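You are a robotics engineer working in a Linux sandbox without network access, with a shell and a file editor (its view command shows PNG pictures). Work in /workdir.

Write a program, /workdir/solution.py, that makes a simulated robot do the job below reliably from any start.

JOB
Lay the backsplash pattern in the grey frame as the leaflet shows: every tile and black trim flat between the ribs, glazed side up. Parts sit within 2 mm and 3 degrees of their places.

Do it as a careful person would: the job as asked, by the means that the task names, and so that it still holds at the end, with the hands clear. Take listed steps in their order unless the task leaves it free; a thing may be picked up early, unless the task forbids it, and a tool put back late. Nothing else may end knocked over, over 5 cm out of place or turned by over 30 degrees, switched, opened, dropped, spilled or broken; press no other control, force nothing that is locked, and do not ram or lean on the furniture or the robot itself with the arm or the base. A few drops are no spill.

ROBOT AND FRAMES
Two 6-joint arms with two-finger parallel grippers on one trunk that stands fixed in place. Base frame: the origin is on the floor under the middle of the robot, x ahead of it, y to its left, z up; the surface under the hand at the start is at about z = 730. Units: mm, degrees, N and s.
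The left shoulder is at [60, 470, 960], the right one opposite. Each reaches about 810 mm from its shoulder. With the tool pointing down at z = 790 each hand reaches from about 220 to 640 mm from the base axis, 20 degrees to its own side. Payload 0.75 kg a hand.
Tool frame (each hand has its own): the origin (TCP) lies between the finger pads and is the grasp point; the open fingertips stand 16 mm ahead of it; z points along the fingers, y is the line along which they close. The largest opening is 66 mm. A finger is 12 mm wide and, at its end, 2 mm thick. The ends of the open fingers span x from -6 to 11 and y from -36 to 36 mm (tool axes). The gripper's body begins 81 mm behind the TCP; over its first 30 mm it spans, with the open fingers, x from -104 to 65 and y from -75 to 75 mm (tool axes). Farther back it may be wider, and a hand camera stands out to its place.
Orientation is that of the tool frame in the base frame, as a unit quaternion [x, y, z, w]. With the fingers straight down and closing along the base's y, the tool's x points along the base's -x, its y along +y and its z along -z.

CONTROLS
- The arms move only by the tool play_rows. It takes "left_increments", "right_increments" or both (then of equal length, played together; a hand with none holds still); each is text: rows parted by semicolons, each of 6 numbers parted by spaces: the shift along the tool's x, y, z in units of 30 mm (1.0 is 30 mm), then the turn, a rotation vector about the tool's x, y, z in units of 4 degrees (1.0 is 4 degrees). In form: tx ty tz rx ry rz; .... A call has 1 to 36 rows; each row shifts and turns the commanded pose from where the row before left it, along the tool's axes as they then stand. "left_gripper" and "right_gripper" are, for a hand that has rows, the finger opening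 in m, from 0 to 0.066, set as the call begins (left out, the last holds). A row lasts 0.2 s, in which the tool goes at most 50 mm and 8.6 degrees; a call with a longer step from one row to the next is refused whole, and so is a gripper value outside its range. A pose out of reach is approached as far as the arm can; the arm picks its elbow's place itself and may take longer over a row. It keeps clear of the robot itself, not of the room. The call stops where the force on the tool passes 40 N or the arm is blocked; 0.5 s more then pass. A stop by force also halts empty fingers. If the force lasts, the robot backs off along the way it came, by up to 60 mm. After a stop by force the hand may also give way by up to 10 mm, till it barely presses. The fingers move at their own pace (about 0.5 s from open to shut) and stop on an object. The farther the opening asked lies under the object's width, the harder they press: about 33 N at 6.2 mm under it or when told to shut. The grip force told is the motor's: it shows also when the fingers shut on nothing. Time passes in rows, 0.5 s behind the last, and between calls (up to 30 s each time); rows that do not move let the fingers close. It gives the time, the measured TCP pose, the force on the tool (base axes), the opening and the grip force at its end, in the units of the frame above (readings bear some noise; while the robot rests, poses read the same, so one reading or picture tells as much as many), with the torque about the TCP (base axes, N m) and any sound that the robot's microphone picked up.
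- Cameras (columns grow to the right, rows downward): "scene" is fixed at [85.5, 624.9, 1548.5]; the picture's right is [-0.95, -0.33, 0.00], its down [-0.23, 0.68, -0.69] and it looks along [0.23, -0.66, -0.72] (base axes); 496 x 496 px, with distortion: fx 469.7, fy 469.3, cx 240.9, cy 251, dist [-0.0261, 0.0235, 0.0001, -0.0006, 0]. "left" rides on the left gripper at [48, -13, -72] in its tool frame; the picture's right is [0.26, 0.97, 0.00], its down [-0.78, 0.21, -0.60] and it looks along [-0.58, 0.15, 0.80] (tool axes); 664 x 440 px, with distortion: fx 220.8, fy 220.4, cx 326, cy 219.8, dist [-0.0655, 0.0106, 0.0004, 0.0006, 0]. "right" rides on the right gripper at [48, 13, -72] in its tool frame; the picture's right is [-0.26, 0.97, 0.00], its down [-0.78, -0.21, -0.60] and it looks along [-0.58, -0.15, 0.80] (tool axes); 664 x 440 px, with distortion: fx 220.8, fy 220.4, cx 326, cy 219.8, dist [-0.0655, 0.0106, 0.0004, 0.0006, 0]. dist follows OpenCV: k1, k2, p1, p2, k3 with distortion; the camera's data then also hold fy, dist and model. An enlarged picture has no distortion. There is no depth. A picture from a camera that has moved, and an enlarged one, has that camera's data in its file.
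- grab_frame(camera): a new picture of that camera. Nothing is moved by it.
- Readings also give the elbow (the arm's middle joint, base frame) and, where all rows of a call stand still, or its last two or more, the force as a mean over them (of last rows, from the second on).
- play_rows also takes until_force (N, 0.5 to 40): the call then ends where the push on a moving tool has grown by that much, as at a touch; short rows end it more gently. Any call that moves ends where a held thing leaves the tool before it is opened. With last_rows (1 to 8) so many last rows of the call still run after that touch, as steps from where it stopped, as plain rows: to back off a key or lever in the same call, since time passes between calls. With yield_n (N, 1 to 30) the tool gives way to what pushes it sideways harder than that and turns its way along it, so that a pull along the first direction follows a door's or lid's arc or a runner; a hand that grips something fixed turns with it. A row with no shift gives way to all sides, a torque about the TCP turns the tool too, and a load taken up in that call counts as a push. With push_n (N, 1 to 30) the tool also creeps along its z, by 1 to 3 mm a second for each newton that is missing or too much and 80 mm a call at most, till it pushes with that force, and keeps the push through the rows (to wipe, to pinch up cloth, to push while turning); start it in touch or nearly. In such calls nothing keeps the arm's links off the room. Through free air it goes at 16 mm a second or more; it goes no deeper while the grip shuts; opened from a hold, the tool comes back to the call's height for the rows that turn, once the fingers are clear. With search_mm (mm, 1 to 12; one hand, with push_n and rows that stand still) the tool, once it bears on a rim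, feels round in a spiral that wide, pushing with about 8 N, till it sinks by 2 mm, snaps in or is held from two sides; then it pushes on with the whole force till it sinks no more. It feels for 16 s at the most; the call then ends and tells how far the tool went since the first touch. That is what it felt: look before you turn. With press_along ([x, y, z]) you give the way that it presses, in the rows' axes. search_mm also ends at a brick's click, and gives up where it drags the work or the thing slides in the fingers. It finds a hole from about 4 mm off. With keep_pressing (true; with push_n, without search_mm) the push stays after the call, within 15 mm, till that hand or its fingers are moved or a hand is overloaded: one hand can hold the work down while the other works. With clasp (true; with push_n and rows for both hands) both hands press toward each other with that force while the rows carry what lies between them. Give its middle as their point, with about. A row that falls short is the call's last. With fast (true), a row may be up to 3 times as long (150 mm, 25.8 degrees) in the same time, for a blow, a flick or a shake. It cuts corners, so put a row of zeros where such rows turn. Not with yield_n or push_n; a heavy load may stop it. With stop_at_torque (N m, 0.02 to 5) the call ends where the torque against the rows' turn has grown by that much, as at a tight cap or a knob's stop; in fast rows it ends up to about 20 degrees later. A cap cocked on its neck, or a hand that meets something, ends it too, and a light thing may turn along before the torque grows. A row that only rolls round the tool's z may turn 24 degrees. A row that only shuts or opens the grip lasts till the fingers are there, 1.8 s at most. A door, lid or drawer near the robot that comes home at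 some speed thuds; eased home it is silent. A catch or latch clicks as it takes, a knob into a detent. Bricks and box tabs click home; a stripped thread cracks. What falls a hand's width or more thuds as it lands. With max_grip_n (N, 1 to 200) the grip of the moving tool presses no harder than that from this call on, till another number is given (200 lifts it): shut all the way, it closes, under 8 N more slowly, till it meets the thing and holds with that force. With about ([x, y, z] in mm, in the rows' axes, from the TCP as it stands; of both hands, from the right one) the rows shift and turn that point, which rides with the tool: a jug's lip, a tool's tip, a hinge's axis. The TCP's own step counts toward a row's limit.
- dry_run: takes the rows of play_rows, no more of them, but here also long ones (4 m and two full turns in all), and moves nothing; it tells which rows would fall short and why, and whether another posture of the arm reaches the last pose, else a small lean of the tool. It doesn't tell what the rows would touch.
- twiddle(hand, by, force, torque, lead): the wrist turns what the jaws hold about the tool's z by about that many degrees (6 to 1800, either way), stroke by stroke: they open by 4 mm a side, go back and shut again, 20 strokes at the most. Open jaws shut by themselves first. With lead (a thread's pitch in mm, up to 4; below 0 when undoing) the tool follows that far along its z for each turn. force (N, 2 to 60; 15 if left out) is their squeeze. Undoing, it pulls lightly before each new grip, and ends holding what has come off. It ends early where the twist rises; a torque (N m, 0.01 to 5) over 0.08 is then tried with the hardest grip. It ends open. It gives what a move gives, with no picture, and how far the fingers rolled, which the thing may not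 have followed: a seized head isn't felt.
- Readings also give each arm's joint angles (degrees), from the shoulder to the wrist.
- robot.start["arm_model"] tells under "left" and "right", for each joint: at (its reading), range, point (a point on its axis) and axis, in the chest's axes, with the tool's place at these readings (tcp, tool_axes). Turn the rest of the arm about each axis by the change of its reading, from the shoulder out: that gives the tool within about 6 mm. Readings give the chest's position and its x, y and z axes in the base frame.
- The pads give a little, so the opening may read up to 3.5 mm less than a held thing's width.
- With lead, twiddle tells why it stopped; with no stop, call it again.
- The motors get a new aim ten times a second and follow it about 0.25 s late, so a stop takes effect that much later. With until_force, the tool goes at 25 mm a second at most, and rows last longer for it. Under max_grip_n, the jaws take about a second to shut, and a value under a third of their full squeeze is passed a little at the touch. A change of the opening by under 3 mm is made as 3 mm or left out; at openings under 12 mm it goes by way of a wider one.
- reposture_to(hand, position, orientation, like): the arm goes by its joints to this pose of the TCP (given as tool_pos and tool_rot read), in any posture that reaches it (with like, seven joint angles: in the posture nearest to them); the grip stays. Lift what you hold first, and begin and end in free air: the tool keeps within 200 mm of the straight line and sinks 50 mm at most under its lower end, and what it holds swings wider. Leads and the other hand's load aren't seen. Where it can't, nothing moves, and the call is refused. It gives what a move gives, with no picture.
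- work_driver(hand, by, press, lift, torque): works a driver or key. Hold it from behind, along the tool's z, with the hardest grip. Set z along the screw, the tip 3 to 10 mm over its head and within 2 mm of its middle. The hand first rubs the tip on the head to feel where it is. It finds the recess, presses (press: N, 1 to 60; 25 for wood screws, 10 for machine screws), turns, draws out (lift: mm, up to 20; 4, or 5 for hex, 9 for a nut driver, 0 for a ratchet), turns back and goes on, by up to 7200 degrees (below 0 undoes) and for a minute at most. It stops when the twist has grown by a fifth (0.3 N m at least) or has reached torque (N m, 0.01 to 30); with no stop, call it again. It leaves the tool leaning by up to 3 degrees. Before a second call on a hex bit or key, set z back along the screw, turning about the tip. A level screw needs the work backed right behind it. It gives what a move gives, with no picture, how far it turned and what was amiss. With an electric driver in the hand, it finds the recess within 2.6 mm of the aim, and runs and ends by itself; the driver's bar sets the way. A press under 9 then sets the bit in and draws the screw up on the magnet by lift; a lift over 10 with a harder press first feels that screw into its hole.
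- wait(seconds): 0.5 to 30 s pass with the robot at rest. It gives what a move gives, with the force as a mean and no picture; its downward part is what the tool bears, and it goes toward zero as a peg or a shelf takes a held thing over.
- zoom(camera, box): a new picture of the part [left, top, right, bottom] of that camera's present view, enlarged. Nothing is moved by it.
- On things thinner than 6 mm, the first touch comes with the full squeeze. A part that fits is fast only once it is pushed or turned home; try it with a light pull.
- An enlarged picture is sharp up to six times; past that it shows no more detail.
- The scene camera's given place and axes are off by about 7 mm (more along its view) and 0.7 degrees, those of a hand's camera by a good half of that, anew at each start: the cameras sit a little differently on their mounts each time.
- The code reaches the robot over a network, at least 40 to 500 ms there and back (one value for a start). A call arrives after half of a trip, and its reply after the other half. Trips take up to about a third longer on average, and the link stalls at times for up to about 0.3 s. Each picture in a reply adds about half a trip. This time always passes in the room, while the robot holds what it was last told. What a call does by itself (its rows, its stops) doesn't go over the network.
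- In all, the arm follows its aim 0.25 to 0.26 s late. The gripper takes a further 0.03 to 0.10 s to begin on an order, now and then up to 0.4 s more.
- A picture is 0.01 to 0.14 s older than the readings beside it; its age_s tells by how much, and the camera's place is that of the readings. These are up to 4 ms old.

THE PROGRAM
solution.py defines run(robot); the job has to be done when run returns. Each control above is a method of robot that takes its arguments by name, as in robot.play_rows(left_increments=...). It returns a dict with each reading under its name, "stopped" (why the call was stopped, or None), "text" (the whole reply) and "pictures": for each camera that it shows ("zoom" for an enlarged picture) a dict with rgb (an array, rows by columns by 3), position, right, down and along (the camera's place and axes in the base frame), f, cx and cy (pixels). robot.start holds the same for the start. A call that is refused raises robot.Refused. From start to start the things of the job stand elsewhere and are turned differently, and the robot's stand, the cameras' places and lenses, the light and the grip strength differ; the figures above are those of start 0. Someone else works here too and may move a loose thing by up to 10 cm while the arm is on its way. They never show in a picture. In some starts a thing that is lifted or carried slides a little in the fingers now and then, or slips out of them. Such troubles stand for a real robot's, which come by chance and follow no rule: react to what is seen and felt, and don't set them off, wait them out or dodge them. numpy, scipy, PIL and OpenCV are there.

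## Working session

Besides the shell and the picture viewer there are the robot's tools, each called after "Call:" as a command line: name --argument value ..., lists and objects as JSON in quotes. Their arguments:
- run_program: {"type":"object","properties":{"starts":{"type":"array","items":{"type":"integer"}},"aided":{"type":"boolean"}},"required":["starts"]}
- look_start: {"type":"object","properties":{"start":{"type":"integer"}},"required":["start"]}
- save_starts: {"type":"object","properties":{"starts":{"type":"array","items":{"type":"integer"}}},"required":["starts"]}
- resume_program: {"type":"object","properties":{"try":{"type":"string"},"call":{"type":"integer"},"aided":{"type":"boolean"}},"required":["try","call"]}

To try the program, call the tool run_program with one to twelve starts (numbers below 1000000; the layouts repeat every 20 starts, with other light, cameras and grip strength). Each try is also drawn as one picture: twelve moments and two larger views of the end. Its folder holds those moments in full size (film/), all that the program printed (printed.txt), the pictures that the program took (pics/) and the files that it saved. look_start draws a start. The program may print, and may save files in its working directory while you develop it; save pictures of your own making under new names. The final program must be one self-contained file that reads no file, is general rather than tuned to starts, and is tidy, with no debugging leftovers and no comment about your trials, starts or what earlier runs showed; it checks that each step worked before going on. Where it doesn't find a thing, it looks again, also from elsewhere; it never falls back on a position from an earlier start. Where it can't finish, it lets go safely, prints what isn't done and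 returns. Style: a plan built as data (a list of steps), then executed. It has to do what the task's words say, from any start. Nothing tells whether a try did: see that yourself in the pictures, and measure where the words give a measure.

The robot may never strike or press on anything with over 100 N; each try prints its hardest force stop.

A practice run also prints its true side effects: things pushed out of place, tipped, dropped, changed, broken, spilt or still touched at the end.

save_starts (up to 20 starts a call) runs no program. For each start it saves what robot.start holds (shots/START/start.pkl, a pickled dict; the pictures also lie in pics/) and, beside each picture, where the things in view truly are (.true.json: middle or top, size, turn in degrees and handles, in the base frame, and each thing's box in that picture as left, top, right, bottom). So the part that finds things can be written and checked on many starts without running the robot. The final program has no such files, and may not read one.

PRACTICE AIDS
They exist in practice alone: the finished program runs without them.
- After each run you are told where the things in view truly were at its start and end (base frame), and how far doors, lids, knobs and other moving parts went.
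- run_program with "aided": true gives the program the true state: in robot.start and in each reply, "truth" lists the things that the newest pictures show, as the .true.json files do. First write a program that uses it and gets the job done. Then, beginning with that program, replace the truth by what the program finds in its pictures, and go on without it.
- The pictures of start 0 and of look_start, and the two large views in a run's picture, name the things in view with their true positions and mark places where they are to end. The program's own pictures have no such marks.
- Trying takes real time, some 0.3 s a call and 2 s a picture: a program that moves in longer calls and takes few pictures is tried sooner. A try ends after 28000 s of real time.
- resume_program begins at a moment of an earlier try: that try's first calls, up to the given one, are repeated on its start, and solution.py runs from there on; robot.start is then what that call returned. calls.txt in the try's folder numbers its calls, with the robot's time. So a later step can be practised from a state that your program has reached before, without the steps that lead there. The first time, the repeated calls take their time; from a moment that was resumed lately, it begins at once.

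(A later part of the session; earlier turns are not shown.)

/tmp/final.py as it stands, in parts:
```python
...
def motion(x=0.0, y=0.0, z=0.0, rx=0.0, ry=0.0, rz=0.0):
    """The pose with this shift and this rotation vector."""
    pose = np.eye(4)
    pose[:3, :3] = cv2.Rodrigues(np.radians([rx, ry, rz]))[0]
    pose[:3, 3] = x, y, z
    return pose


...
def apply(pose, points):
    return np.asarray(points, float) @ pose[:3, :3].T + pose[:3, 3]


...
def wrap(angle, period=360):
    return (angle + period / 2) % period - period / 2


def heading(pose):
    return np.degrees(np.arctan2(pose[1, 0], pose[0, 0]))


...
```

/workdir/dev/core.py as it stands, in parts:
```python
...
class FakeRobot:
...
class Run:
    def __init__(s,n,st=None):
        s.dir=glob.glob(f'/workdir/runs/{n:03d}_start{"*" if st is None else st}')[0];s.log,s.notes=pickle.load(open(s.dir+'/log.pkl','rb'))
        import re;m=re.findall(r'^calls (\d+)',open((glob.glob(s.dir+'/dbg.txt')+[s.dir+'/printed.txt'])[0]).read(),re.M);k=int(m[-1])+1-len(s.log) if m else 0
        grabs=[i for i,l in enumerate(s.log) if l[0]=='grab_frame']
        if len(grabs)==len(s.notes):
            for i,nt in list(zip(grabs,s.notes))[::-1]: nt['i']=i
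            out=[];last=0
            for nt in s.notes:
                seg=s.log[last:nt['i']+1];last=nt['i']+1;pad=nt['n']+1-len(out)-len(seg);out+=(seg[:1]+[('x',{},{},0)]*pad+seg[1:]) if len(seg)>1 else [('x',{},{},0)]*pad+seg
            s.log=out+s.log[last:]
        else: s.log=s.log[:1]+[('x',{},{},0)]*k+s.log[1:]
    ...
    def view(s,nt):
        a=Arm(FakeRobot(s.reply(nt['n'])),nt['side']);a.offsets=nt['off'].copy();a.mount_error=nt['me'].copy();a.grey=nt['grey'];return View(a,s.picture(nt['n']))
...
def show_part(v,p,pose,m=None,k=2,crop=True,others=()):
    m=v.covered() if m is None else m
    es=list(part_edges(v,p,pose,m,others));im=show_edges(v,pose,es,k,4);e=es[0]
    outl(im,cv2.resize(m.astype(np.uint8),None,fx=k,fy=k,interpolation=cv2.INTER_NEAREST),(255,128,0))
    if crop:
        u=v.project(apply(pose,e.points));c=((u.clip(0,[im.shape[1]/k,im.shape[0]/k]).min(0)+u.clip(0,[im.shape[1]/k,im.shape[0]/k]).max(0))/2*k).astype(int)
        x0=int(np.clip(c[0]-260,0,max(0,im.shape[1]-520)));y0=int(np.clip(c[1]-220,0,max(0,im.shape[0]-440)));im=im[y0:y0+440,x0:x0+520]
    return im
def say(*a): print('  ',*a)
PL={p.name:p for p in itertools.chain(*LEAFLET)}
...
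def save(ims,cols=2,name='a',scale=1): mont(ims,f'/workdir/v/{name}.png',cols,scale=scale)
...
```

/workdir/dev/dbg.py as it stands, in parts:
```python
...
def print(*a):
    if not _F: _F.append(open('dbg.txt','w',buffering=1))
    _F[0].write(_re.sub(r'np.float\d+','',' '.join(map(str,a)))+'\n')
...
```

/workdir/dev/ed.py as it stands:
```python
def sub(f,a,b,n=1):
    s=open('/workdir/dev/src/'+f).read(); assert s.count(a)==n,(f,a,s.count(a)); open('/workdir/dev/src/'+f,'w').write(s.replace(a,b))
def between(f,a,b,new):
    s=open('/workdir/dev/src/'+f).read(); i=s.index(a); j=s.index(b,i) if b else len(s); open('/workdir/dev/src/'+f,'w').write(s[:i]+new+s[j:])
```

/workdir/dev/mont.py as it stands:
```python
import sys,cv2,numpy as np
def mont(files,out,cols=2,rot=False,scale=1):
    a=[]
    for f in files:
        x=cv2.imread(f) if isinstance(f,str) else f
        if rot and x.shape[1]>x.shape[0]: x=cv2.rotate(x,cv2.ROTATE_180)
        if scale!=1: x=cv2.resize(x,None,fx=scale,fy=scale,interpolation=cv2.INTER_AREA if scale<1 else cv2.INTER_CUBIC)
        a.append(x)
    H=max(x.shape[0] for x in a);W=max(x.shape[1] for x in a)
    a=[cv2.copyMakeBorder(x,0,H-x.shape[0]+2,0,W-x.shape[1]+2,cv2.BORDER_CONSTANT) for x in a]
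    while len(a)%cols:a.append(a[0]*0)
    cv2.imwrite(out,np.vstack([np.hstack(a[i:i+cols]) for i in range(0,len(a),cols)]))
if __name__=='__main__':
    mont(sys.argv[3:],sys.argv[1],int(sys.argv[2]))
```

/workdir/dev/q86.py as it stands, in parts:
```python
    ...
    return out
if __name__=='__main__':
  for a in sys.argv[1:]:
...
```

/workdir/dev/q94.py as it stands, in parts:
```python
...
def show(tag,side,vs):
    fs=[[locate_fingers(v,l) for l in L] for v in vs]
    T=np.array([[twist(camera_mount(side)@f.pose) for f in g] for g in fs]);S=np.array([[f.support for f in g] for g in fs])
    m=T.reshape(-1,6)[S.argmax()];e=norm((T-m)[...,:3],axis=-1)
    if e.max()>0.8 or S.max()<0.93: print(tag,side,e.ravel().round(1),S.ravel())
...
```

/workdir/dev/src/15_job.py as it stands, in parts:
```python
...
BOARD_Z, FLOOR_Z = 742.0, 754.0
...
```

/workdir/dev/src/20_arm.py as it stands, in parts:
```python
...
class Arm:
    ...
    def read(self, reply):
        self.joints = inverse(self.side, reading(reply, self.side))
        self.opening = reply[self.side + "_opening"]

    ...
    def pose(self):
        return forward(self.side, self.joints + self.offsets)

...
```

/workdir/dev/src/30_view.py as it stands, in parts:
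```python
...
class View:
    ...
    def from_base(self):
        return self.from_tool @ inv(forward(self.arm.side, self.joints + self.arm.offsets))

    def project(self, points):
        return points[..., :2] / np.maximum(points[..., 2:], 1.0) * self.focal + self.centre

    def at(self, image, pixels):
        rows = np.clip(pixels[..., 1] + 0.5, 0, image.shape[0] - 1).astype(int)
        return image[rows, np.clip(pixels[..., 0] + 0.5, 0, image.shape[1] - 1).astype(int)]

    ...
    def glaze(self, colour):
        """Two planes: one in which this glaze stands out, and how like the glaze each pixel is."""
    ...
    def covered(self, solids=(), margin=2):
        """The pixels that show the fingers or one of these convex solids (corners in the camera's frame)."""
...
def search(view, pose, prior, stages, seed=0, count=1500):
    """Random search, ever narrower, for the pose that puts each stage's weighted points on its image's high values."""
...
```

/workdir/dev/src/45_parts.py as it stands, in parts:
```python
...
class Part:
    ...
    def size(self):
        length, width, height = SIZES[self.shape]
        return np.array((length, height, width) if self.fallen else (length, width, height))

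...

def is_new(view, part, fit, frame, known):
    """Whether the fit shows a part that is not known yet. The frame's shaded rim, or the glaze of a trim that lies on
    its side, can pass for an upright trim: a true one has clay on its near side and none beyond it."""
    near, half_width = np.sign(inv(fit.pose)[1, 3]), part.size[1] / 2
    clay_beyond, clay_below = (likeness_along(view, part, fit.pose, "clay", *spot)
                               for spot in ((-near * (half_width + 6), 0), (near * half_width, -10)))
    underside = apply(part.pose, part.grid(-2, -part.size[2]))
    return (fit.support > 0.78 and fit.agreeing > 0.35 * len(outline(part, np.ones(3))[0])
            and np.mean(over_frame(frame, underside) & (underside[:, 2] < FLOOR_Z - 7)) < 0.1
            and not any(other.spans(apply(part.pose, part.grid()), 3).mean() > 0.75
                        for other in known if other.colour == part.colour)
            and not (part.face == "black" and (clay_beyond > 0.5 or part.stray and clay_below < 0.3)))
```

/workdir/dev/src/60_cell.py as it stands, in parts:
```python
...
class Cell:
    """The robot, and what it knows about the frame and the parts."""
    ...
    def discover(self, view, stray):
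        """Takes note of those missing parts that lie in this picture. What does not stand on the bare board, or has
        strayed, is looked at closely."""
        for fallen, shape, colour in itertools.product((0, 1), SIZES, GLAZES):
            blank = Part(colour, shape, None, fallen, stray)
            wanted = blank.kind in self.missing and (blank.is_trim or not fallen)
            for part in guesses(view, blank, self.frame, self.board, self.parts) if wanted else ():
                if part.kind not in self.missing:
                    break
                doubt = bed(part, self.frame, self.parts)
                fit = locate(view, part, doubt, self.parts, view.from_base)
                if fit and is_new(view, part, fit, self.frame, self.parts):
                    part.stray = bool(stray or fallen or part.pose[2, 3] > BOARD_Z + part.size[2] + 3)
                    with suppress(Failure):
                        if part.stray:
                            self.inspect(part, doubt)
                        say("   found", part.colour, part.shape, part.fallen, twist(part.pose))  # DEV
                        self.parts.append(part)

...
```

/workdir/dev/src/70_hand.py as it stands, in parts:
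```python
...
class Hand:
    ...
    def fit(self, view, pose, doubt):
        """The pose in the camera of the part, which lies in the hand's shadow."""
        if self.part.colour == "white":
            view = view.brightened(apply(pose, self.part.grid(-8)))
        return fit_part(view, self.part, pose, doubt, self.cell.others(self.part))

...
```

```bash
cd /workdir/dev; cat q86.py; cat > q99.py <<'E'
# replay of the first survey: which trims are found
from core import *
import re
def say(*a): pass
def replay(n,s,show=None):
    r=Run(n,s);txt=open(r.dir+'/dbg.txt').read();c0,c1=(int(re.search(rf'checkpoint {k} call (\d+)',txt)[1]) for k in (0,1))
    b=re.search(r'board \[ *([-\d.]+) +([-\d.]+)',txt);board=motion(float(b[1]),float(b[2]),FLOOR_Z)
    cell=Cell(FakeRobot(r.log[0][2]));cell.board=board;cell.inspect=lambda *a,**k:None;out=[]
    for nt in [x for x in r.notes if c0<x['n']<=c1]:
        v=r.view(nt);cell.calibration.frame_state=np.r_[nt['frame'][:3,3],heading(nt['frame'])];k=len(cell.parts);cell.discover(v,False)
        for p in cell.parts[k:]:
            if p.is_trim:
                x,y,z=p.pose[:3,3]-nt['frame'][:3,3];h=abs(wrap(heading(p.pose),180))
                good=not p.fallen and abs(z-8)<2.5 and ((h>70 and x<-135 and abs(y)<25) if 'long' in p.shape else (h<30 and y<-180 and abs(x)<30))
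                out.append(('' if good else '!!')+f"{p.shape[0]}{nt['n']}({x:.0f},{y:.0f},{z:.0f})")
                if show is not None and not good: show.append(show_part(v,p,v.from_base@p.pose,k=1,crop=False)[20:-100])
    return out,dict(cell.missing)
if __name__=='__main__':
    ims=[]
    runs=[tuple(map(int,a.split(':'))) for a in sys.argv[1:]] or [tuple(map(int,re.findall(r'(\d+)_start(\d+)',d)[0])) for d in sorted(glob.glob('/workdir/runs/03[4678]_start*'))]
    for n,s in runs:
        o,m=replay(n,s,ims)
        if len(sys.argv)>1 or m or any('!' in x for x in o): print(n,s,' '.join(o),m,flush=True)
    if ims: save(ims[:6],2)
E
time python3 q99.py 38:2020 38:2034 38:2041 38:2037 38:2043
```

```text
# offline discover on the 'at' notes with parts missing: q86 RUN START FROM TO [count]
from core import *
import builtins
def say(*a): pass
import core;core.say=say;guesses.__globals__['say']=say
def disc(r,nt,verbose=False):
    v=r.view(nt);ps=parts_of(nt);miss=Counter(p.kind for p in PLACES)-Counter(p.kind for p in ps);F=nt['frame'];B=motion(*r.notes[8]['frame'][:3,3]);out=[]
    for fallen,shape,colour in itertools.product((0,1),SIZES,GLAZES):
        b=Part(colour,shape,None,fallen,True)
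        if b.kind in miss and (b.is_trim or not fallen):
            for p in guesses(v,b,F,B,ps):
                d=bed(p,F,ps);fit=locate(v,p,d,ps,v.from_base)
                ok=bool(fit and is_new(v,p,fit,F,ps))
                if ok or verbose and fit: out.append(f"{'NEW' if ok else 'no'} {colour} {shape} f{p.fallen} {fit.agreeing}/{fit.visible} {twist(inv(F)@p.pose)[[0,1,2]].round()} {heading(p.pose):.0f} t{tilt(p.pose):.0f}")
    return out
if __name__=='__main__':
  for a in sys.argv[1:]:
    n,s,a,b=map(int,a.split(':'));r=Run(n,s);print('==',s)
    for nt in [x for x in r.notes if a<=x['n']<=b and x['tag']=='at']: print(nt['n'],len(nt['parts']),*disc(r,nt,True),sep=' | ')
   locate long [(np.float32(3.0), 132, 132, 0)] [ 1.81 -0.41 -0.25  0.    0.07  0.19]
      found green long 0 [475.87 259.63 753.75   0.     0.07   0.36]
   locate long [(np.float32(3.0), 132, 132, 0)] [-1.03 -0.34 -0.36  0.01 -0.04 -0.14]
      found green long 0 [357.88 341.74 753.64   0.07   0.02 178.32]
   locate long [(np.float32(3.0), 132, 132, 0)] [ 0.17 -0.47 -0.26 -0.    0.01 -0.3 ]
      found green long 0 [240.85 258.06 753.74  -0.     0.01   0.43]
   locate long [(np.float32(3.0), 132, 132, 0)] [ 1.09  0.36 -0.11  0.    0.06  0.27]
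      found white long 0 [475.26 342.15 753.89   0.     0.06   2.25]
   locate long [(np.float32(3.0), 132, 132, 0)] [ 0.67 -0.04 -0.12 -0.    0.05  0.21]
      found white long 0 [358.67 258.93 753.88  -0.     0.05   3.52]
   locate long [(np.float32(2.51), 96, 101, 0)] [ 1.62 -0.13 -0.15  0.02  0.   -0.24]
      found white long 0 [241.37 175.02 753.85   0.02   0.     2.43]
   locate square [(np.float32(0.86), 2, 84, 0)] [-0.02 -2.31  0.28  0.3  -0.19 -0.3 ]
   locate square [(np.float32(0.75), 1, 84, 0)] [ 0.02  1.74  0.21 -0.23 -0.01  0.02]
   locate square [(np.float32(0.64), 0, 33, 0)] [-0.  0.  0. -0. -0.  0.]
   locate long [(np.float32(3.0), 132, 132, 0)] [-1.33  0.12 -0.23  0.   -0.05 -0.34]
      found green long 0 [476.25 176.27 753.77   0.08   0.   178.33]
   locate long [(np.float32(0.73), 2, 132, 0)] [-2.94  0.03  0.37 -0.19 -0.23 -0.27]
   locate long [(np.float32(0.84), 2, 129, 0)] [ 2.42 -0.14 -0.31 -0.02  0.2  -0.1 ]
   locate long [(np.float32(3.0), 132, 132, 0)] [ 0.36  0.03 -0.02 -0.    0.01 -0.03]
      found white long 0 [358.57 175.46 753.98  -0.     0.01   3.44]
   locate square [(np.float32(3.0), 84, 84, 0)] [ 0.85 -2.89  0.03  0.04  0.   -0.27]
      found blue square 0 [ 241.12 -467.79  754.03    0.04    0.      2.23]
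   locate square [(np.float32(2.99), 84, 84, 0)] [-1.83 -0.6   0.    0.01 -0.03 -0.62]
      found blue square 0 [ 240.68 -388.41  754.      0.03   -0.02   92.98]
   locate square [(np.float32(1.66), 0, 0, 0)] [ 0.  0. -0.  0. -0.  0.]
   locate short trim [(np.float32(2.56), 122, 148, 0)] [-0.    0.17 -1.05  0.    0.49 -0.5 ]
      found black short trim 0 [285.36 -37.36 772.36  -0.39   0.38  89.94]
   locate long trim [(np.float32(3.0), 238, 238, 0)] [-0.06 -0.05 -0.76 -0.    0.05 -0.06]
      found black long trim 0 [251.42 -64.84 761.24  -0.04   0.04  90.26]
   locate long trim [(np.float32(2.92), 220, 238, 0)] [-0.16 -0.31 -0.44 -0.    0.03 -0.09]
      found black long trim 0 [207.58 -65.71 761.56  -0.02   0.02  90.3 ]
   locate square [(np.float32(2.88), 77, 84, 0)] [-3.58 -1.18 -0.02  0.04  0.02 -0.39]
      found blue square 0 [ 322.91 -389.15  753.98    0.01    0.05   93.57]
   locate short trim [(np.float32(2.58), 41, 46, 0)] [ 0.    0.17  1.96 -0.    1.13  0.62]
   locate square [(np.float32(1.59), 23, 61, 0)] [-2.73 -3.33  0.12  0.02  0.    6.44]
   locate square [(np.float32(2.97), 84, 84, 0)] [-1.2  -1.53 -0.13  0.03 -0.01  3.17]
      found blue square 0 [ 485.99 -376.63  753.87    0.03    0.03  117.42]
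   locate square [(np.float32(3.0), 84, 84, 0)] [ 0.17 -0.79  0.01  0.01 -0.    0.3 ]
      found yellow square 0 [ 398.44 -374.6   754.01    0.01    0.     60.87]
   locate square [(np.float32(3.0), 84, 84, 0)] [-0.5  -0.72 -0.11  0.01  0.    0.32]
      found yellow square 0 [ 318.79 -467.44  753.89    0.01    0.01   86.97]
   locate square [(np.float32(3.0), 84, 84, 0)] [-0.46 -0.2   0.03  0.   -0.01  0.14]
      found white square 0 [ 476.56 -467.6   754.03    0.02    0.01  176.8 ]
   locate square [(np.float32(2.98), 84, 84, 0)] [-0.56 -0.07 -0.01  0.   -0.01  0.28]
      found white square 0 [ 397.73 -467.42  753.99    0.02    0.01  177.99]
   locate short trim [(np.float32(2.91), 138, 152, 0)] [-2.37 -0.14 -0.09  0.   -0.02  0.02]
      found black short trim 0 [ 400.77 -318.84  761.91    0.03    0.    179.96]
38 2020 !!s27(-124,26,18) l27(-158,-1,7) l27(-202,-2,7) s35(-11,-257,10) {}
   locate square [(np.float32(1.06), 3, 84, 0)] [ 0.01 -6.33  0.04 -0.   -0.   -1.14]
   locate square [(np.float32(1.05), 3, 84, 0)] [ 0.01 -8.63  0.05 -0.   -0.   -1.64]
   locate long [(np.float32(3.0), 132, 132, 0)] [ 1.27 -0.15 -0.17 -0.    0.07  0.12]
      found green long 0 [577.31 362.45 753.83  -0.     0.07   1.02]
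   locate long [(np.float32(3.0), 132, 132, 0)] [-1.03 -0.27 -0.28  0.01 -0.04  0.03]
      found green long 0 [458.57 443.17 753.72   0.06   0.01 178.83]
   locate long [(np.float32(3.0), 132, 132, 0)] [ 0.06 -0.23 -0.12 -0.    0.01  0.24]
      found green long 0 [342.55 358.42 753.88  -0.     0.01   0.93]
   locate long [(np.float32(3.0), 132, 132, 0)] [ 0.84  0.33 -0.    0.01  0.05 -0.37]
      found white long 0 [575.65 445.   754.     0.     0.05   2.85]
   locate long [(np.float32(0.97), 4, 111, 0)] [-0.01 -1.43  0.    0.   -0.    0.07]
   locate long [(np.float32(3.0), 132, 132, 0)] [ 0.84  0.11  0.06 -0.01  0.02 -0.02]
      found white long 0 [460.14 360.47 754.06  -0.01   0.02   3.93]
   locate long [(np.float32(0.95), 0, 132, 0)] [ 0. -0.  0. -0. -0.  0.]
   locate long [(np.float32(1.2), 19, 132, 0)] [-11.91 -12.4    0.01  -0.    -0.01   0.34]
   locate long [(np.float32(3.0), 132, 132, 0)] [-1.17  0.41 -0.22 -0.   -0.07 -0.01]
      found green long 0 [577.38 279.25 753.78   0.1   -0.   179.09]
   locate long [(np.float32(3.0), 132, 132, 0)] [ 0.51 -0.07  0.05 -0.01  0.02 -0.25]
      found white long 0 [460.23 277.17 754.05  -0.01   0.02   4.04]
   locate square [(np.float32(1.48), 26, 84, 0)] [ 6.51  3.04  0.06  0.   -0.01  9.45]
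   locate long [(np.float32(1.39), 30, 132, 0)] [15.41  6.23  0.12 -0.   -0.01 -7.3 ]
   locate long [(np.float32(1.12), 8, 132, 0)] [-0.11  9.28  0.06  0.   -0.    4.55]
   locate square [(np.float32(2.96), 61, 61, 0)] [-1.44 -2.76 -0.11  0.01 -0.02 -0.68]
      found blue square 0 [ 340.77 -368.73  753.89    0.02   -0.02   37.15]
   locate square [(np.float32(2.91), 82, 84, 0)] [-1.95 -0.45 -0.26  0.01 -0.05  0.45]
      found blue square 0 [ 343.31 -277.9   753.74    0.05   -0.03   94.19]
   locate square [(np.float32(2.97), 47, 47, 0)] [-3.14 -1.25 -0.    0.01  0.   -0.32]
      found yellow square 0 [ 422.66 -354.25  754.      0.01    0.01   88.63]
   locate square [(np.float32(1.21), 0, 0, 0)] [ 0.  0.  0.  0. -0.  0.]
   locate square [(np.float32(1.21), 0, 0, 0)] [ 0. -0.  0.  0.  0.  0.]
   locate long [(np.float32(1.16), 0, 0, 0)] [ 0.  0.  0. -0.  0. -0.]
   locate long [(np.float32(1.15), 0, 0, 0)] [ 0.  0.  0. -0.  0. -0.]
   locate long [(np.float32(1.08), 0, 0, 0)] [ 0. -0.  0.  0. -0.  0.]
   locate long [(np.float32(1.15), 0, 0, 0)] [ 0.  0.  0.  0. -0. -0.]
   locate long [(np.float32(2.72), 130, 132, 0)] [ 0.46  0.66 -0.01  0.12  0.04 -0.01]
      found white long 0 [335.88 280.01 753.99   0.12   0.04   2.88]
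   locate short trim [(np.float32(2.82), 124, 152, 0)] [ 0.   -0.18 -0.    0.   -0.    0.02]
      found black short trim 0 [350.03  43.39 762.     0.    -0.    90.93]
   locate short trim [(np.float32(2.82), 124, 152, 0)] [ 0.   -0.23 -0.   -0.   -0.    0.02]
      found black short trim 0 [307.31   9.09 762.     0.    -0.    90.99]
   locate long trim [(np.float32(2.91), 216, 238, 0)] [-1.84 -0.63 -2.7  -0.   -0.11  0.1 ]
      found black long trim 0 [305.73  34.02 772.63   0.09  -0.09  91.01]
   locate long trim [(np.float32(2.82), 210, 238, 0)] [-0.75 -0.5  -1.35  0.   -0.13 -0.  ]
   locate square [(np.float32(0.07), 2, 27, 0)] [-5.42 -0.01 -0.11  0.    0.   -0.77]
   locate square [(np.float32(0.39), 4, 25, 0)] [-1.89 -0.95 -0.02 -0.   -0.    0.76]
   locate square [(np.float32(0.25), 8, 32, 0)] [-1.61 -5.25  0.02  0.    0.   -0.09]
   locate square [(np.float32(2.97), 84, 84, 0)] [-0.1  -1.75 -0.07  0.02 -0.    0.39]
      found blue square 0 [ 579.31 -282.07  753.93    0.01    0.01   90.34]
   locate square [(np.float32(3.0), 84, 84, 0)] [-0.11 -0.61 -0.05  0.    0.   -0.28]
      found blue square 0 [ 420.28 -283.66  753.95    0.      0.     93.45]
   locate square [(np.float32(3.0), 84, 84, 0)] [-0.83  0.29  0.06 -0.    0.01  0.03]
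      found yellow square 0 [ 499.63 -283.    754.06   -0.01   -0.    177.29]
   locate square [(np.float32(2.86), 84, 84, 0)] [-0.69 -0.52 -0.05  0.01  0.    2.81]
      found white square 0 [ 580.15 -361.71  753.95    0.01    0.01   87.17]
   locate square [(np.float32(2.84), 84, 84, 0)] [-0.76 -0.06 -0.08  0.   -0.02 -0.07]
      found white square 0 [ 500.62 -362.61  753.92    0.03    0.    178.46]
38 2034 !!s27(-162,4,11) !!s27(-204,-30,11) !!l27(-206,-5,21) {('black', 'long trim'): 1}
   locate square [(np.float32(1.3), 21, 84, 0)] [ 0.   -2.14 -0.25  0.26 -4.38  7.2 ]
   locate square [(np.float32(1.02), 11, 84, 0)] [ 0.07 11.13 -0.03 -0.   -0.   -3.41]
   locate square [(np.float32(1.02), 11, 84, 0)] [ 0.   10.85 -0.03 -0.    0.    0.98]
   locate long [(np.float32(3.0), 132, 132, 0)] [ 1.53 -0.42 -0.25  0.    0.06 -0.1 ]
      found green long 0 [575.63 310.71 753.75   0.     0.06   0.12]
   locate long [(np.float32(3.0), 132, 132, 0)] [-0.02 -1.47 -0.38  0.04  0.01  0.52]
      found green long 0 [439.28 401.92 753.62   0.02   0.04 105.84]
   locate long [(np.float32(3.0), 132, 132, 0)] [-0.06 -0.4  -0.31  0.    0.01 -0.01]
      found green long 0 [341.06 310.03 753.69   0.     0.01   0.23]
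   locate long [(np.float32(3.0), 132, 132, 0)] [ 1.08  0.57 -0.11  0.    0.06 -0.05]
      found white long 0 [575.35 393.19 753.89   0.     0.06   2.03]
   locate long [(np.float32(3.0), 132, 132, 0)] [ 0.74  0.16 -0.09 -0.01  0.05  0.12]
      found white long 0 [458.77 310.4  753.91  -0.01   0.05   3.15]
   locate long [(np.float32(0.93), 21, 132, 0)] [12.14  0.07  1.49 -6.39  0.94  9.85]
   locate long [(np.float32(0.94), 7, 132, 0)] [-0.39  5.76 -0.02 -0.    0.01 13.66]
   locate long [(np.float32(0.96), 7, 132, 0)] [-0.35  7.46 -0.03 -0.    0.01 12.51]
   locate long [(np.float32(3.0), 132, 132, 0)] [-1.46  0.21 -0.23  0.   -0.05 -0.12]
      found green long 0 [575.99 227.53 753.77   0.08   0.   178.17]
   locate long [(np.float32(3.0), 132, 132, 0)] [ 0.41 -0.1  -0.08 -0.    0.02 -0.2 ]
      found white long 0 [458.53 227.18 753.92  -0.     0.02   3.22]
   locate square [(np.float32(2.93), 69, 69, 0)] [-1.84 -1.49  0.02  0.02  0.    0.16]
      found blue square 0 [ 328.23 -419.62  754.02    0.01    0.01   64.02]
   locate square [(np.float32(2.96), 84, 84, 0)] [-1.84 -0.35  0.02  0.   -0.01  0.1 ]
      found blue square 0 [ 339.8  -335.02  754.02    0.01   -0.     92.99]
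   locate square [(np.float32(2.96), 40, 40, 0)] [-4.08 -1.21  0.04  0.01 -0.   -0.1 ]
      found yellow square 0 [ 419.82 -415.32  754.04    0.01    0.     87.41]
   locate square [(np.float32(1.65), 33, 84, 0)] [ 0.   -0.4  -0.32  3.26 11.6  16.79]
   locate square [(np.float32(1.27), 19, 84, 0)] [ 0.92  0.08 -0.2   9.14  0.02 14.35]
   locate square [(np.float32(1.4), 31, 84, 0)] [-1.42 -0.19 -0.15 14.62 -2.46 20.49]
   locate square [(np.float32(1.26), 7, 84, 0)] [ 2.99 -2.81 -0.16  0.02 -0.65  0.51]
   locate long [(np.float32(1.4), 50, 132, 0)] [ -6.72 -12.3   -1.38   9.42  -0.09  -0.02]
   locate long [(np.float32(1.46), 50, 132, 0)] [ -0.02  13.1   -0.57 -10.51  -0.76   2.65]
   locate long [(np.float32(1.0), 7, 132, 0)] [-1.17  8.59  0.99  1.14 -0.22  2.02]
   locate long [(np.float32(1.4), 50, 132, 0)] [ -7.39 -13.9   -1.32   9.44  -0.16  -0.43]
   locate long [(np.float32(2.97), 128, 132, 0)] [ 0.03  0.83  0.44  0.14 -0.01 -0.04]
      found white long 0 [340.24 228.69 754.44   0.14  -0.01   2.15]
   locate short trim [(np.float32(2.82), 124, 152, 0)] [ 0.   -0.12  0.    0.    0.   -0.21]
      found black short trim 0 [351.36  -9.8  762.    -0.     0.    90.15]
   locate short trim [(np.float32(2.82), 124, 152, 0)] [-0.   -0.17  0.   -0.   -0.   -0.21]
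      found black short trim 0 [307.46  14.46 762.     0.    -0.    90.17]
   locate long trim [(np.float32(2.91), 216, 238, 0)] [-2.36 -0.26  1.12  0.    0.9  -0.06]
      found black long trim 0 [306.03  -4.59 776.45  -0.71   0.71  90.1 ]
   locate square [(np.float32(2.47), 42, 84, 0)] [  8.72  -9.82   6.38 -10.97  -5.67  -2.72]
   locate square [(np.float32(1.92), 46, 84, 0)] [ -0.42  -1.74   0.67   3.52 -15.26 -11.67]
   locate square [(np.float32(1.77), 48, 84, 0)] [ 1.7  -3.98  0.52 17.93 -1.12 10.47]
   locate square [(np.float32(2.68), 57, 84, 0)] [ 18.83  -2.93  10.48 -20.56  -8.07   7.24]
   locate square [(np.float32(1.91), 59, 84, 0)] [-20.53  -0.81   1.66   9.83   1.96  -3.1 ]
   locate square [(np.float32(2.29), 62, 84, 0)] [  2.68 -10.07  -1.64   4.96  -8.48  15.85]
   locate square [(np.float32(1.71), 30, 84, 0)] [  3.86   3.12  -0.31  -4.87  -5.3  -18.64]
   locate square [(np.float32(2.77), 48, 62, 0)] [6.56 4.03 7.57 1.06 6.58 5.94]
   locate square [(np.float32(3.0), 84, 84, 0)] [-0.04 -1.7  -0.04  0.01 -0.    0.08]
      found blue square 0 [ 575.21 -337.21  753.96    0.01    0.01   90.04]
   locate square [(np.float32(3.0), 84, 84, 0)] [-0.25 -0.51 -0.06  0.    0.    0.  ]
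      found blue square 0 [ 416.22 -336.97  753.94    0.      0.     92.98]
   locate square [(np.float32(3.0), 84, 84, 0)] [-1.48  0.37 -0.   -0.   -0.01  0.6 ]
      found yellow square 0 [ 495.8  -337.08  754.      0.02   -0.    176.83]
   locate square [(np.float32(2.99), 84, 84, 0)] [-0.82 -0.03  0.04  0.   -0.01  0.06]
      found white square 0 [ 575.47 -417.04  754.04    0.01    0.    176.94]
   locate square [(np.float32(3.0), 84, 84, 0)] [-0.51 -0.07 -0.01  0.   -0.01 -0.2 ]
      found white square 0 [ 495.88 -416.93  753.99    0.02    0.    178.04]
   locate long trim [(np.float32(1.75), 138, 202, 0)] [ 2.66 -0.66  0.02 -0.   -0.    0.08]
   locate long trim [(np.float32(1.93), 138, 185, 0)] [-2.48  0.09  0.01  0.    0.    0.28]
   locate long trim [(np.float32(1.49), 125, 208, 0)] [ 0.   -0.44  0.   -0.    0.   -0.24]
   locate long trim [(np.float32(1.47), 126, 238, 0)] [ 0.   -1.01  0.   -0.    0.    0.04]
   locate long trim [(np.float32(1.57), 138, 238, 0)] [ 5.93 -0.48 -0.06  0.   -0.02 -0.56]
   locate long trim [(np.float32(1.83), 126, 222, 0)] [ 0.    0.1  -0.   -0.    0.   -0.24]
   locate long trim [(np.float32(1.66), 138, 202, 0)] [ 2.66 -0.63  0.02  0.   -0.    0.16]
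   locate long trim [(np.float32(1.83), 138, 186, 0)] [-1.35  0.53  0.01 -0.    0.    0.19]
   locate long trim [(np.float32(1.76), 126, 208, 0)] [-0.    0.69  0.   -0.    0.    0.35]
   locate long trim [(np.float32(0.51), 12, 41, 0)] [-0.01  1.85  9.14  0.   -1.37  1.7 ]
   locate long trim [(np.float32(2.71), 124, 127, 0)] [-0.    1.15  0.01  0.   -0.   -0.06]
      found black long trim 0 [ 533.43 -223.04  762.01   -0.     -0.   -179.94]
38 2041 !!s27(-158,2,7) !!s27(-202,27,7) !!l27(-204,8,22) !!l70(24,-211,8) {}
   locate long [(np.float32(3.0), 132, 132, 0)] [-1.33  0.37 -0.12  0.   -0.07 -0.15]
      found green long 0 [626.98 351.72 753.88   0.11   0.   179.02]
   locate long [(np.float32(3.0), 132, 132, 0)] [-0.77 -0.21 -0.23  0.01 -0.03 -0.02]
      found green long 0 [510.72 436.44 753.77   0.05   0.01 177.01]
   locate long [(np.float32(3.0), 132, 132, 0)] [ 0.21  0.29 -0.04  0.    0.   -0.25]
      found green long 0 [392.06 355.43 753.96  -0.     0.   179.1 ]
   locate long [(np.float32(3.0), 132, 132, 0)] [ 0.87  0.3   0.08  0.01  0.06 -0.09]
      found white long 0 [627.81 434.3  754.08   0.01   0.06   1.05]
   locate long [(np.float32(3.0), 132, 132, 0)] [ 0.82 -0.04  0.28 -0.01  0.01 -0.13]
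      found white long 0 [509.58 353.6  754.28  -0.01   0.01   2.24]
   locate long [(np.float32(3.0), 132, 132, 0)] [-1.09  0.07 -0.18  0.   -0.07  0.22]
      found green long 0 [625.55 268.91 753.82   0.1   -0.   177.31]
   locate long [(np.float32(3.0), 132, 132, 0)] [ 0.36  0.18  0.53 -0.01 -0.02  0.02]
      found white long 0 [508.02 270.72 754.53  -0.01  -0.02   2.13]
   locate square [(np.float32(1.09), 4, 84, 0)] [-3.35  4.25 -0.02  0.    0.    1.07]
   locate square [(np.float32(1.09), 5, 84, 0)] [ 3.14  1.43 -0.01 -0.   -0.    2.39]
   locate long [(np.float32(1.04), 2, 132, 0)] [ 0.    2.2  -0.01 -0.    0.    0.3 ]
   locate long [(np.float32(1.03), 1, 132, 0)] [ 0.    0.96 -0.   -0.    0.    0.17]
   locate square [(np.float32(2.93), 84, 84, 0)] [-0.95  1.5  -0.2  -0.04 -0.03 -0.74]
      found blue square 0 [ 453.72 -292.74  753.8    -0.05    0.06 -177.57]
   locate square [(np.float32(2.95), 84, 84, 0)] [-2.67 -0.78 -0.21  0.02 -0.05  0.36]
      found blue square 0 [ 374.01 -370.9   753.79    0.05   -0.02   91.53]
   locate square [(np.float32(2.93), 84, 84, 0)] [-2.07  0.72 -0.28 -0.03 -0.04 -0.34]
      found blue square 0 [ 357.23 -300.5   753.72    0.02   -0.05  126.8 ]
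   locate square [(np.float32(2.97), 38, 38, 0)] [-2.07 -0.01  0.05  0.   -0.    0.59]
      found yellow square 0 [ 455.23 -379.36  754.05    0.01    0.    137.07]
   locate square [(np.float32(1.97), 0, 0, 0)] [ 0.  0.  0. -0. -0. -0.]
   locate long [(np.float32(1.61), 0, 0, 0)] [ 0.  0.  0.  0.  0. -0.]
   locate long [(np.float32(1.6), 0, 0, 0)] [ 0.  0.  0.  0.  0. -0.]
   locate long [(np.float32(1.42), 0, 0, 0)] [-0.  0.  0.  0. -0. -0.]
   locate long [(np.float32(2.89), 118, 132, 0)] [ 1.29  0.97 -0.03  0.11  0.05 -0.24]
      found white long 0 [384.2  263.17 753.97   0.11   0.05   1.27]
   locate short trim [(np.float32(2.91), 138, 152, 0)] [10.57 -0.16  0.06  0.   -0.01  0.03]
      found black short trim 0 [348.79  91.82 762.06   0.01  -0.01  89.32]
   locate long trim [(np.float32(2.82), 212, 238, 0)] [-0.47 -0.78 -1.08  0.    0.64 -0.19]
      found black long trim 0 [345.68  37.04 774.3   -0.49   0.5   89.16]
   locate long trim [(np.float32(2.89), 209, 234, 0)] [-4.04 -0.22  0.01  0.    0.01  0.15]
      found black long trim 0 [390.94  28.5  762.01  -0.     0.    89.25]
   locate short trim [(np.float32(0.75), 14, 152, 1), (np.float32(0.33), 1, 152, -1)] [ 0.3   0.32  2.63 -0.    0.26  0.82]
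   locate square [(np.float32(2.95), 83, 84, 0)] [-0.63  0.87 -0.2  -0.03 -0.01 -2.87]
      found blue square 0 [ 628.26 -289.43  753.8    -0.03    0.02  -97.88]
   locate square [(np.float32(2.95), 84, 84, 0)] [ 0.34 -0.92  0.07 -0.02 -0.    0.41]
      found yellow square 0 [ 547.65 -287.62  754.07   -0.01   -0.02   98.28]
   locate square [(np.float32(2.46), 47, 84, 0)] [-2.71  2.73 -0.08  0.01 -0.01  1.27]
   locate square [(np.float32(2.52), 53, 84, 0)] [ 2.78  2.2   0.04 -0.   -0.    0.61]
   locate square [(np.float32(2.58), 53, 84, 0)] [ 3.45  0.44 -0.03 -0.02 -0.   -3.33]
   locate square [(np.float32(2.1), 42, 84, 0)] [ 2.24 -2.62  0.05 -0.01  0.    8.76]
   locate short trim [(np.float32(2.9), 137, 152, 0)] [ 0.18 -0.46 -0.   -0.   -0.    0.29]
      found black short trim 0 [ 535.72 -224.97  762.      0.     -0.    179.26]
   locate square [(np.float32(2.64), 59, 84, 0)] [-1.63  0.6   0.04  0.01  0.    7.67]
   locate square [(np.float32(2.88), 76, 84, 0)] [-0.5  -0.44  0.26  0.    0.01  0.82]
      found white square 0 [ 533.42 -370.88  754.26   -0.01    0.    177.35]
   locate square [(np.float32(1.85), 15, 83, 0)] [-4.05 -0.05  0.   -0.    0.   -5.57]
   locate square [(np.float32(1.29), 15, 84, 0)] [-0.44 -1.4   0.09  2.28 -0.67  1.93]
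   locate square [(np.float32(2.44), 52, 84, 0)] [ 2.75  0.84  0.02  0.02 -0.   -1.18]
   locate square [(np.float32(2.35), 22, 60, 0)] [ 6.82  0.29  0.05  0.   -0.   -5.45]
   locate square [(np.float32(1.55), 40, 84, 0)] [-1.9   0.32 -0.06  0.01 -0.   -2.06]
   locate square [(np.float32(2.22), 6, 16, 0)] [ 1.08  0.22 -0.01 -0.    0.   -0.32]
   locate square [(np.float32(1.53), 3, 11, 0)] [-0.34 -0.    0.   -0.   -0.   -0.06]
   locate square [(np.float32(2.6), 58, 84, 0)] [ 1.81 -1.64  0.   -0.   -0.02 -5.21]
   locate square [(np.float32(1.61), 15, 77, 0)] [-0.71  0.65  0.08  1.61  1.21 -0.08]
   locate square [(np.float32(1.61), 12, 76, 0)] [-0.6   0.4  -0.14 -0.05  1.86 -2.38]
   locate square [(np.float32(0.45), 12, 84, 0)] [ 0.62 -8.48  0.53 -1.05 -0.1   0.48]
   locate square [(np.float32(2.52), 52, 84, 0)] [-0.41 -1.01 -0.01  0.   -0.01 10.24]
   locate square [(np.float32(1.47), 20, 84, 0)] [ 0.    1.02 -0.03  0.01 -0.   -1.83]
   locate square [(np.float32(1.74), 17, 84, 0)] [ 0.57 -1.16  0.01  0.    0.    3.25]
   locate square [(np.float32(1.96), 23, 84, 0)] [ 0.57 -0.56  0.01 -0.   -0.    3.43]
   locate square [(np.float32(1.88), 18, 84, 0)] [-0.97 -0.47  0.17 -0.17  0.01  0.02]
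   locate square [(np.float32(1.91), 18, 84, 0)] [-1.97 -1.29  0.7  -0.82  0.12  0.26]
   locate square [(np.float32(2.29), 23, 61, 0)] [-8.03 -5.49 -0.05 -0.    0.    2.76]
   locate square [(np.float32(1.64), 31, 83, 0)] [22.52 -6.4  -0.23 -0.01  0.01  1.21]
   locate square [(np.float32(1.93), 15, 84, 0)] [ 0.32 -2.8  -0.11  0.59  0.47  0.62]
   locate square [(np.float32(1.79), 24, 84, 0)] [-0.09 -3.05 -0.29  3.56 -3.62  1.78]
   locate square [(np.float32(1.74), 19, 84, 0)] [ 1.18  1.64  0.12 -3.52 -0.48  3.45]
   locate square [(np.float32(1.34), 32, 84, 0)] [ 4.43  2.19  0.04 -1.44  1.38  8.33]
   locate square [(np.float32(1.86), 15, 84, 0)] [-4.31  1.48 -0.53 -1.86 -3.04 -6.25]
   locate square [(np.float32(1.99), 19, 84, 0)] [ 2.32 -3.62  0.29  3.02  1.89 -0.42]
   locate square [(np.float32(0.96), 0, 0, 0)] [ 0.  0.  0. -0. -0.  0.]
   locate square [(np.float32(1.02), 0, 0, 0)] [-0.  0.  0. -0. -0.  0.]
   locate square [(np.float32(2.0), 0, 0, 0)] [ 0.  0. -0.  0.  0.  0.]
   locate square [(np.float32(1.13), 5, 84, 0)] [ 8.29  0.04  0.05  0.   -0.   -1.06]
   locate square [(np.float32(1.15), 7, 84, 0)] [ 0.07 -7.78  0.05 -0.   -0.   -0.24]
   locate square [(np.float32(2.65), 60, 84, 0)] [-0.28 -3.61  0.04 -0.   -0.    0.82]
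   locate square [(np.float32(2.36), 8, 22, 0)] [-3.75 -0.99  0.61  0.34 -1.05 -1.37]
   locate square [(np.float32(3.0), 24, 24, 0)] [ 0.35  0.7   0.16 -0.82 -0.52  4.48]
   locate square [(np.float32(2.3), 40, 80, 0)] [ 0.59  0.75  0.01 -0.   -0.   -1.79]
   locate square [(np.float32(2.71), 62, 84, 0)] [-0.71 -1.39  0.02  0.01 -0.01  9.  ]
   locate square [(np.float32(1.3), 35, 84, 0)] [-0.83  1.07 -0.03 -0.01 -0.01 -1.32]
   locate square [(np.float32(1.82), 16, 71, 0)] [ 0.92 -0.68  0.22  0.52 -1.27 -2.43]
   locate square [(np.float32(0.79), 19, 84, 0)] [-2.73 -7.45  0.11 -0.01  0.    2.88]
   locate square [(np.float32(2.74), 69, 84, 0)] [ 0.9  -2.11  0.15  0.03  0.01 -3.8 ]
      found white square 0 [ 614.54 -371.32  754.15   -0.01    0.04  176.57]
38 2037 !!s27(-207,60,9) !!l27(-210,5,22) l27(-164,-4,9) s37(-20,-257,9) {}
   locate long [(np.float32(3.0), 132, 132, 0)] [ 1.34 -0.16 -0.1  -0.    0.06  0.23]
      found green long 0 [470.92 365.97 753.9   -0.     0.06   0.82]
   locate long [(np.float32(3.0), 132, 132, 0)] [-0.84 -0.19 -0.22  0.01 -0.03  0.11]
      found green long 0 [352.36 447.11 753.78   0.05   0.01 178.85]
   locate long [(np.float32(3.0), 132, 132, 0)] [ 0.19 -0.5   0.08 -0.    0.01 -0.46]
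      found green long 0 [235.95 362.44 754.08  -0.     0.01   0.83]
   locate long [(np.float32(3.0), 132, 132, 0)] [0.87 0.24 0.19 0.02 0.01 0.18]
      found white long 0 [469.42 448.49 754.19   0.02   0.01   2.86]
   locate long [(np.float32(3.0), 132, 132, 0)] [ 0.41 -0.    0.47 -0.01 -0.03  0.06]
      found white long 0 [353.61 364.18 754.47  -0.01  -0.03   3.87]
   locate long [(np.float32(2.32), 92, 132, 0)] [ 2.78  0.15  0.19 -0.03  0.01 -0.07]
   locate long [(np.float32(3.0), 132, 132, 0)] [-1.39  0.27 -0.25 -0.   -0.06 -0.2 ]
      found green long 0 [472.23 282.81 753.75   0.09  -0.   178.94]
   locate long [(np.float32(3.0), 132, 132, 0)] [ 0.52  0.1   0.05 -0.01  0.01 -0.24]
      found white long 0 [354.81 281.02 754.05  -0.01   0.01   3.93]
   locate square [(np.float32(2.97), 76, 76, 0)] [-2.63 -0.69 -0.03  0.   -0.01 -0.19]
      found blue square 0 [ 242.62 -362.69  753.97    0.01   -0.     92.53]
   locate square [(np.float32(3.0), 84, 84, 0)] [-1.91 -0.7  -0.04  0.01 -0.01  0.45]
      found blue square 0 [ 241.13 -282.82  753.96    0.02    0.     94.03]
   locate square [(np.float32(3.0), 40, 40, 0)] [-2.78 -2.02  0.04  0.   -0.    0.09]
      found yellow square 0 [ 322.58 -361.25  754.04    0.      0.     88.78]
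   locate square [(np.float32(1.45), 0, 0, 0)] [ 0.  0.  0. -0.  0.  0.]
   locate long [(np.float32(1.35), 0, 0, 0)] [ 0.  0.  0. -0.  0. -0.]
   locate long [(np.float32(2.35), 92, 132, 0)] [-6.2   0.23  0.21  0.09  0.   -0.61]
   locate short trim [(np.float32(2.08), 122, 148, 0)] [ 0.    3.67 -2.5   0.   -0.32  0.88]
      found black short trim 0 [282.67  -3.37 770.35   0.25  -0.25  91.09]
   locate long trim [(np.float32(3.0), 238, 238, 0)] [ 0.01 -0.43 -0.74 -0.    0.05 -0.1 ]
      found black long trim 0 [247.64  41.18 761.26  -0.04   0.04  91.04]
   locate long trim [(np.float32(2.98), 233, 238, 0)] [-0.09 -0.15 -0.59 -0.    0.05 -0.01]
      found black long trim 0 [203.87  39.99 761.41  -0.04   0.04  91.01]
   locate short trim [(np.float32(0.09), 14, 152, 1), (np.float32(2.3), 68, 152, -1)] [ 1.82  1.02 -0.04 -0.    0.01 -4.16]
   locate square [(np.float32(2.94), 79, 84, 0)] [-2.95 -1.3   0.09  0.02  0.07 -0.09]
      found blue square 0 [ 322.69 -282.    754.09   -0.04    0.08   93.71]
   locate square [(np.float32(1.48), 33, 72, 0)] [-2.37  4.63  0.23  0.01  0.01  8.93]
   locate long [(np.float32(0.84), 111, 132, 0)] [-0.   -0.41  4.74  4.81 17.28 -0.11]
      found white long 0 [ 189.92 -120.09  771.68   25.54   -3.18 -161.38]
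   locate square [(np.float32(2.99), 84, 84, 0)] [-0.05 -1.83 -0.04  0.02 -0.   -0.06]
      found blue square 0 [ 479.34 -279.4   753.96    0.02    0.02   89.97]
   locate square [(np.float32(2.98), 84, 84, 0)] [-0.54 -0.03 -0.   -0.   -0.02 -0.32]
      found white square 0 [ 479.95 -359.11  754.      0.03   -0.    177.34]
   locate square [(np.float32(3.0), 84, 84, 0)] [-0.62 -0.09  0.02  0.   -0.01 -0.03]
      found white square 0 [ 400.49 -359.53  754.02    0.02    0.01  178.51]
   locate short trim [(np.float32(0.59), 12, 66, 0)] [ 0.02  2.89  9.15  0.    4.16 -4.22]
   locate square [(np.float32(3.0), 84, 84, 0)] [-1.18  0.35 -0.02 -0.   -0.01  1.14]
      found yellow square 0 [ 410.64 -265.13  753.98    0.01   -0.    148.32]
   locate short trim [(np.float32(3.0), 152, 152, 0)] [ 1.81  0.03 -0.23  0.    0.05  0.02]
      found black short trim 0 [ 399.42 -210.65  761.77   -0.      0.05    0.28]
38 2043 !!s27(-125,-46,17) l27(-160,-1,8) l27(-204,-2,8) !!s35(-8,-254,11) {}
real	0m48.023s
user	0m47.013s
sys	0m1.032s
```

View /workdir/v/a.png

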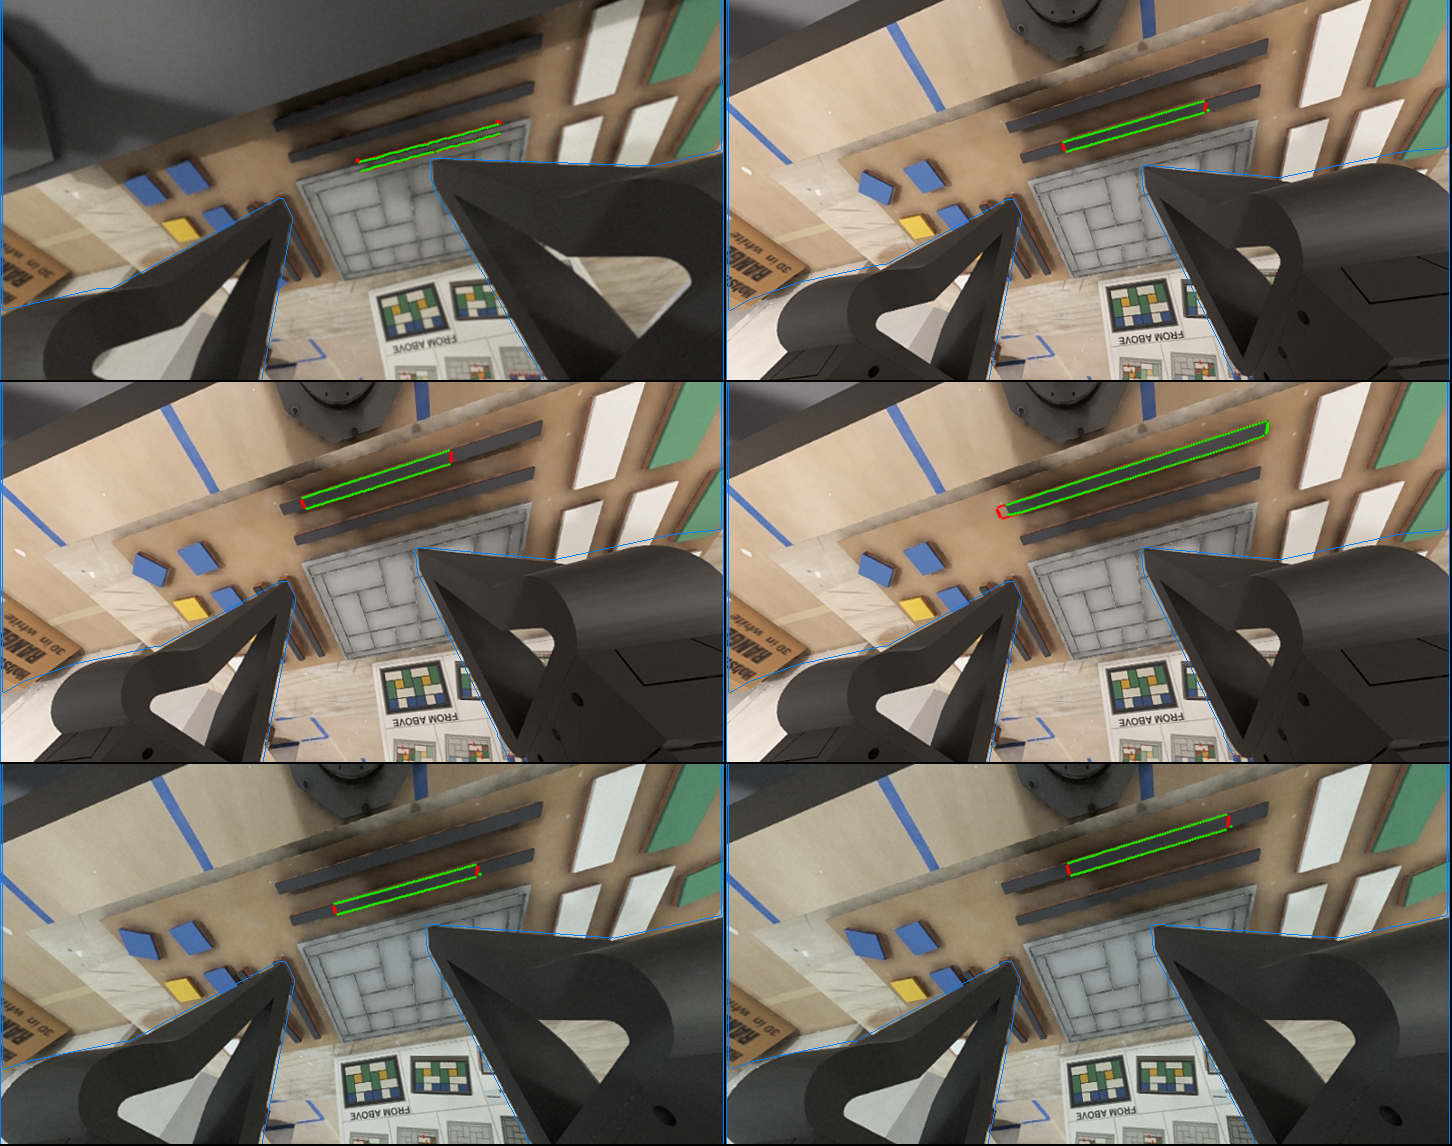

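```bash
cd /workdir/dev; python3 - <<'E'
from ed import *
sub('45_parts.py','''def is_new(view, part, fit, frame, known):''','''def has_its_length(view, part, pose):
    """Whether a long trim shows more of its face than a short one has, or a short one is seen to end at both ends."""
    def seen(start, end, like):
        pixels = view.project(apply(pose, np.linspace((start, 0, 0), (end, 0, 0), 60)))
        return np.mean(((view.at(view.glaze(part.face)[..., 1], pixels) > 0.5) == like) & ~view.at(hidden, pixels))

    half, hidden = part.size[0] / 2, view.covered()
    if part.shape == "long trim":
        return seen(-half, half, True) > 0.68
    return min(seen(end * (half + 10), end * (half + 55), False) for end in (1, -1)) > 0.3


def is_new(view, part, fit, frame, known):''')
sub('45_parts.py','''            and not (part.face == "black" and (clay_beyond''','''            and (not part.is_trim or has_its_length(view, part, fit.pose))
            and not (part.face == "black" and (clay_beyond''')
sub('60_cell.py','''                if fit and is_new(view, part, fit, self.frame, self.parts):
                    part.stray = bool(stray or fallen or part.pose[2, 3] > BOARD_Z + part.size[2] + 3)
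''','''                part.stray = bool(stray or fallen or part.pose[2, 3] > BOARD_Z + part.size[2] + 3)
                if fit and is_new(view, part, fit, self.frame, self.parts):
''')
E
sed -i "s/^def say(\*a): print('  ',\*a)/def say(*a):\n    if os.environ.get('V'): print('  ',*a)/" core.py
sed -i 's/abs(z-8)<2.5/abs(z-8)<4.5/' q99.py
time python3 q99.py 2>&1 | cut -c1-200 | tail -30
```

```text
37 2030 l26(-167,10,8) l26(-211,11,8) s29(-20,-248,8) {('black', 'short trim'): 1}
37 2034 l27(-161,2,10) l27(-205,1,10) {('black', 'short trim'): 2}
Traceback (most recent call last):
  File "/workdir/dev/q99.py", line 22, in <module>
    o,m=replay(n,s,ims)
        ~~~~~~^^^^^^^^^
  File "/workdir/dev/q99.py", line 6, in replay
    r=Run(n,s);txt=open(r.dir+'/dbg.txt').read();c0,c1=(int(re.search(rf'checkpoint {k} call (\d+)',txt)[1]) for k in (0,1))
                                                 ^^^^^
  File "/workdir/dev/q99.py", line 6, in <genexpr>
    r=Run(n,s);txt=open(r.dir+'/dbg.txt').read();c0,c1=(int(re.search(rf'checkpoint {k} call (\d+)',txt)[1]) for k in (0,1))
                                                            ~~~~~~~~~~~~~~~~~~~~~~~~~~~~~~~~~~~~~~~~~~~~^^^
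TypeError: 'NoneType' object is not subscriptable
real	3m38.329s
user	3m34.158s
sys	0m3.787s
```

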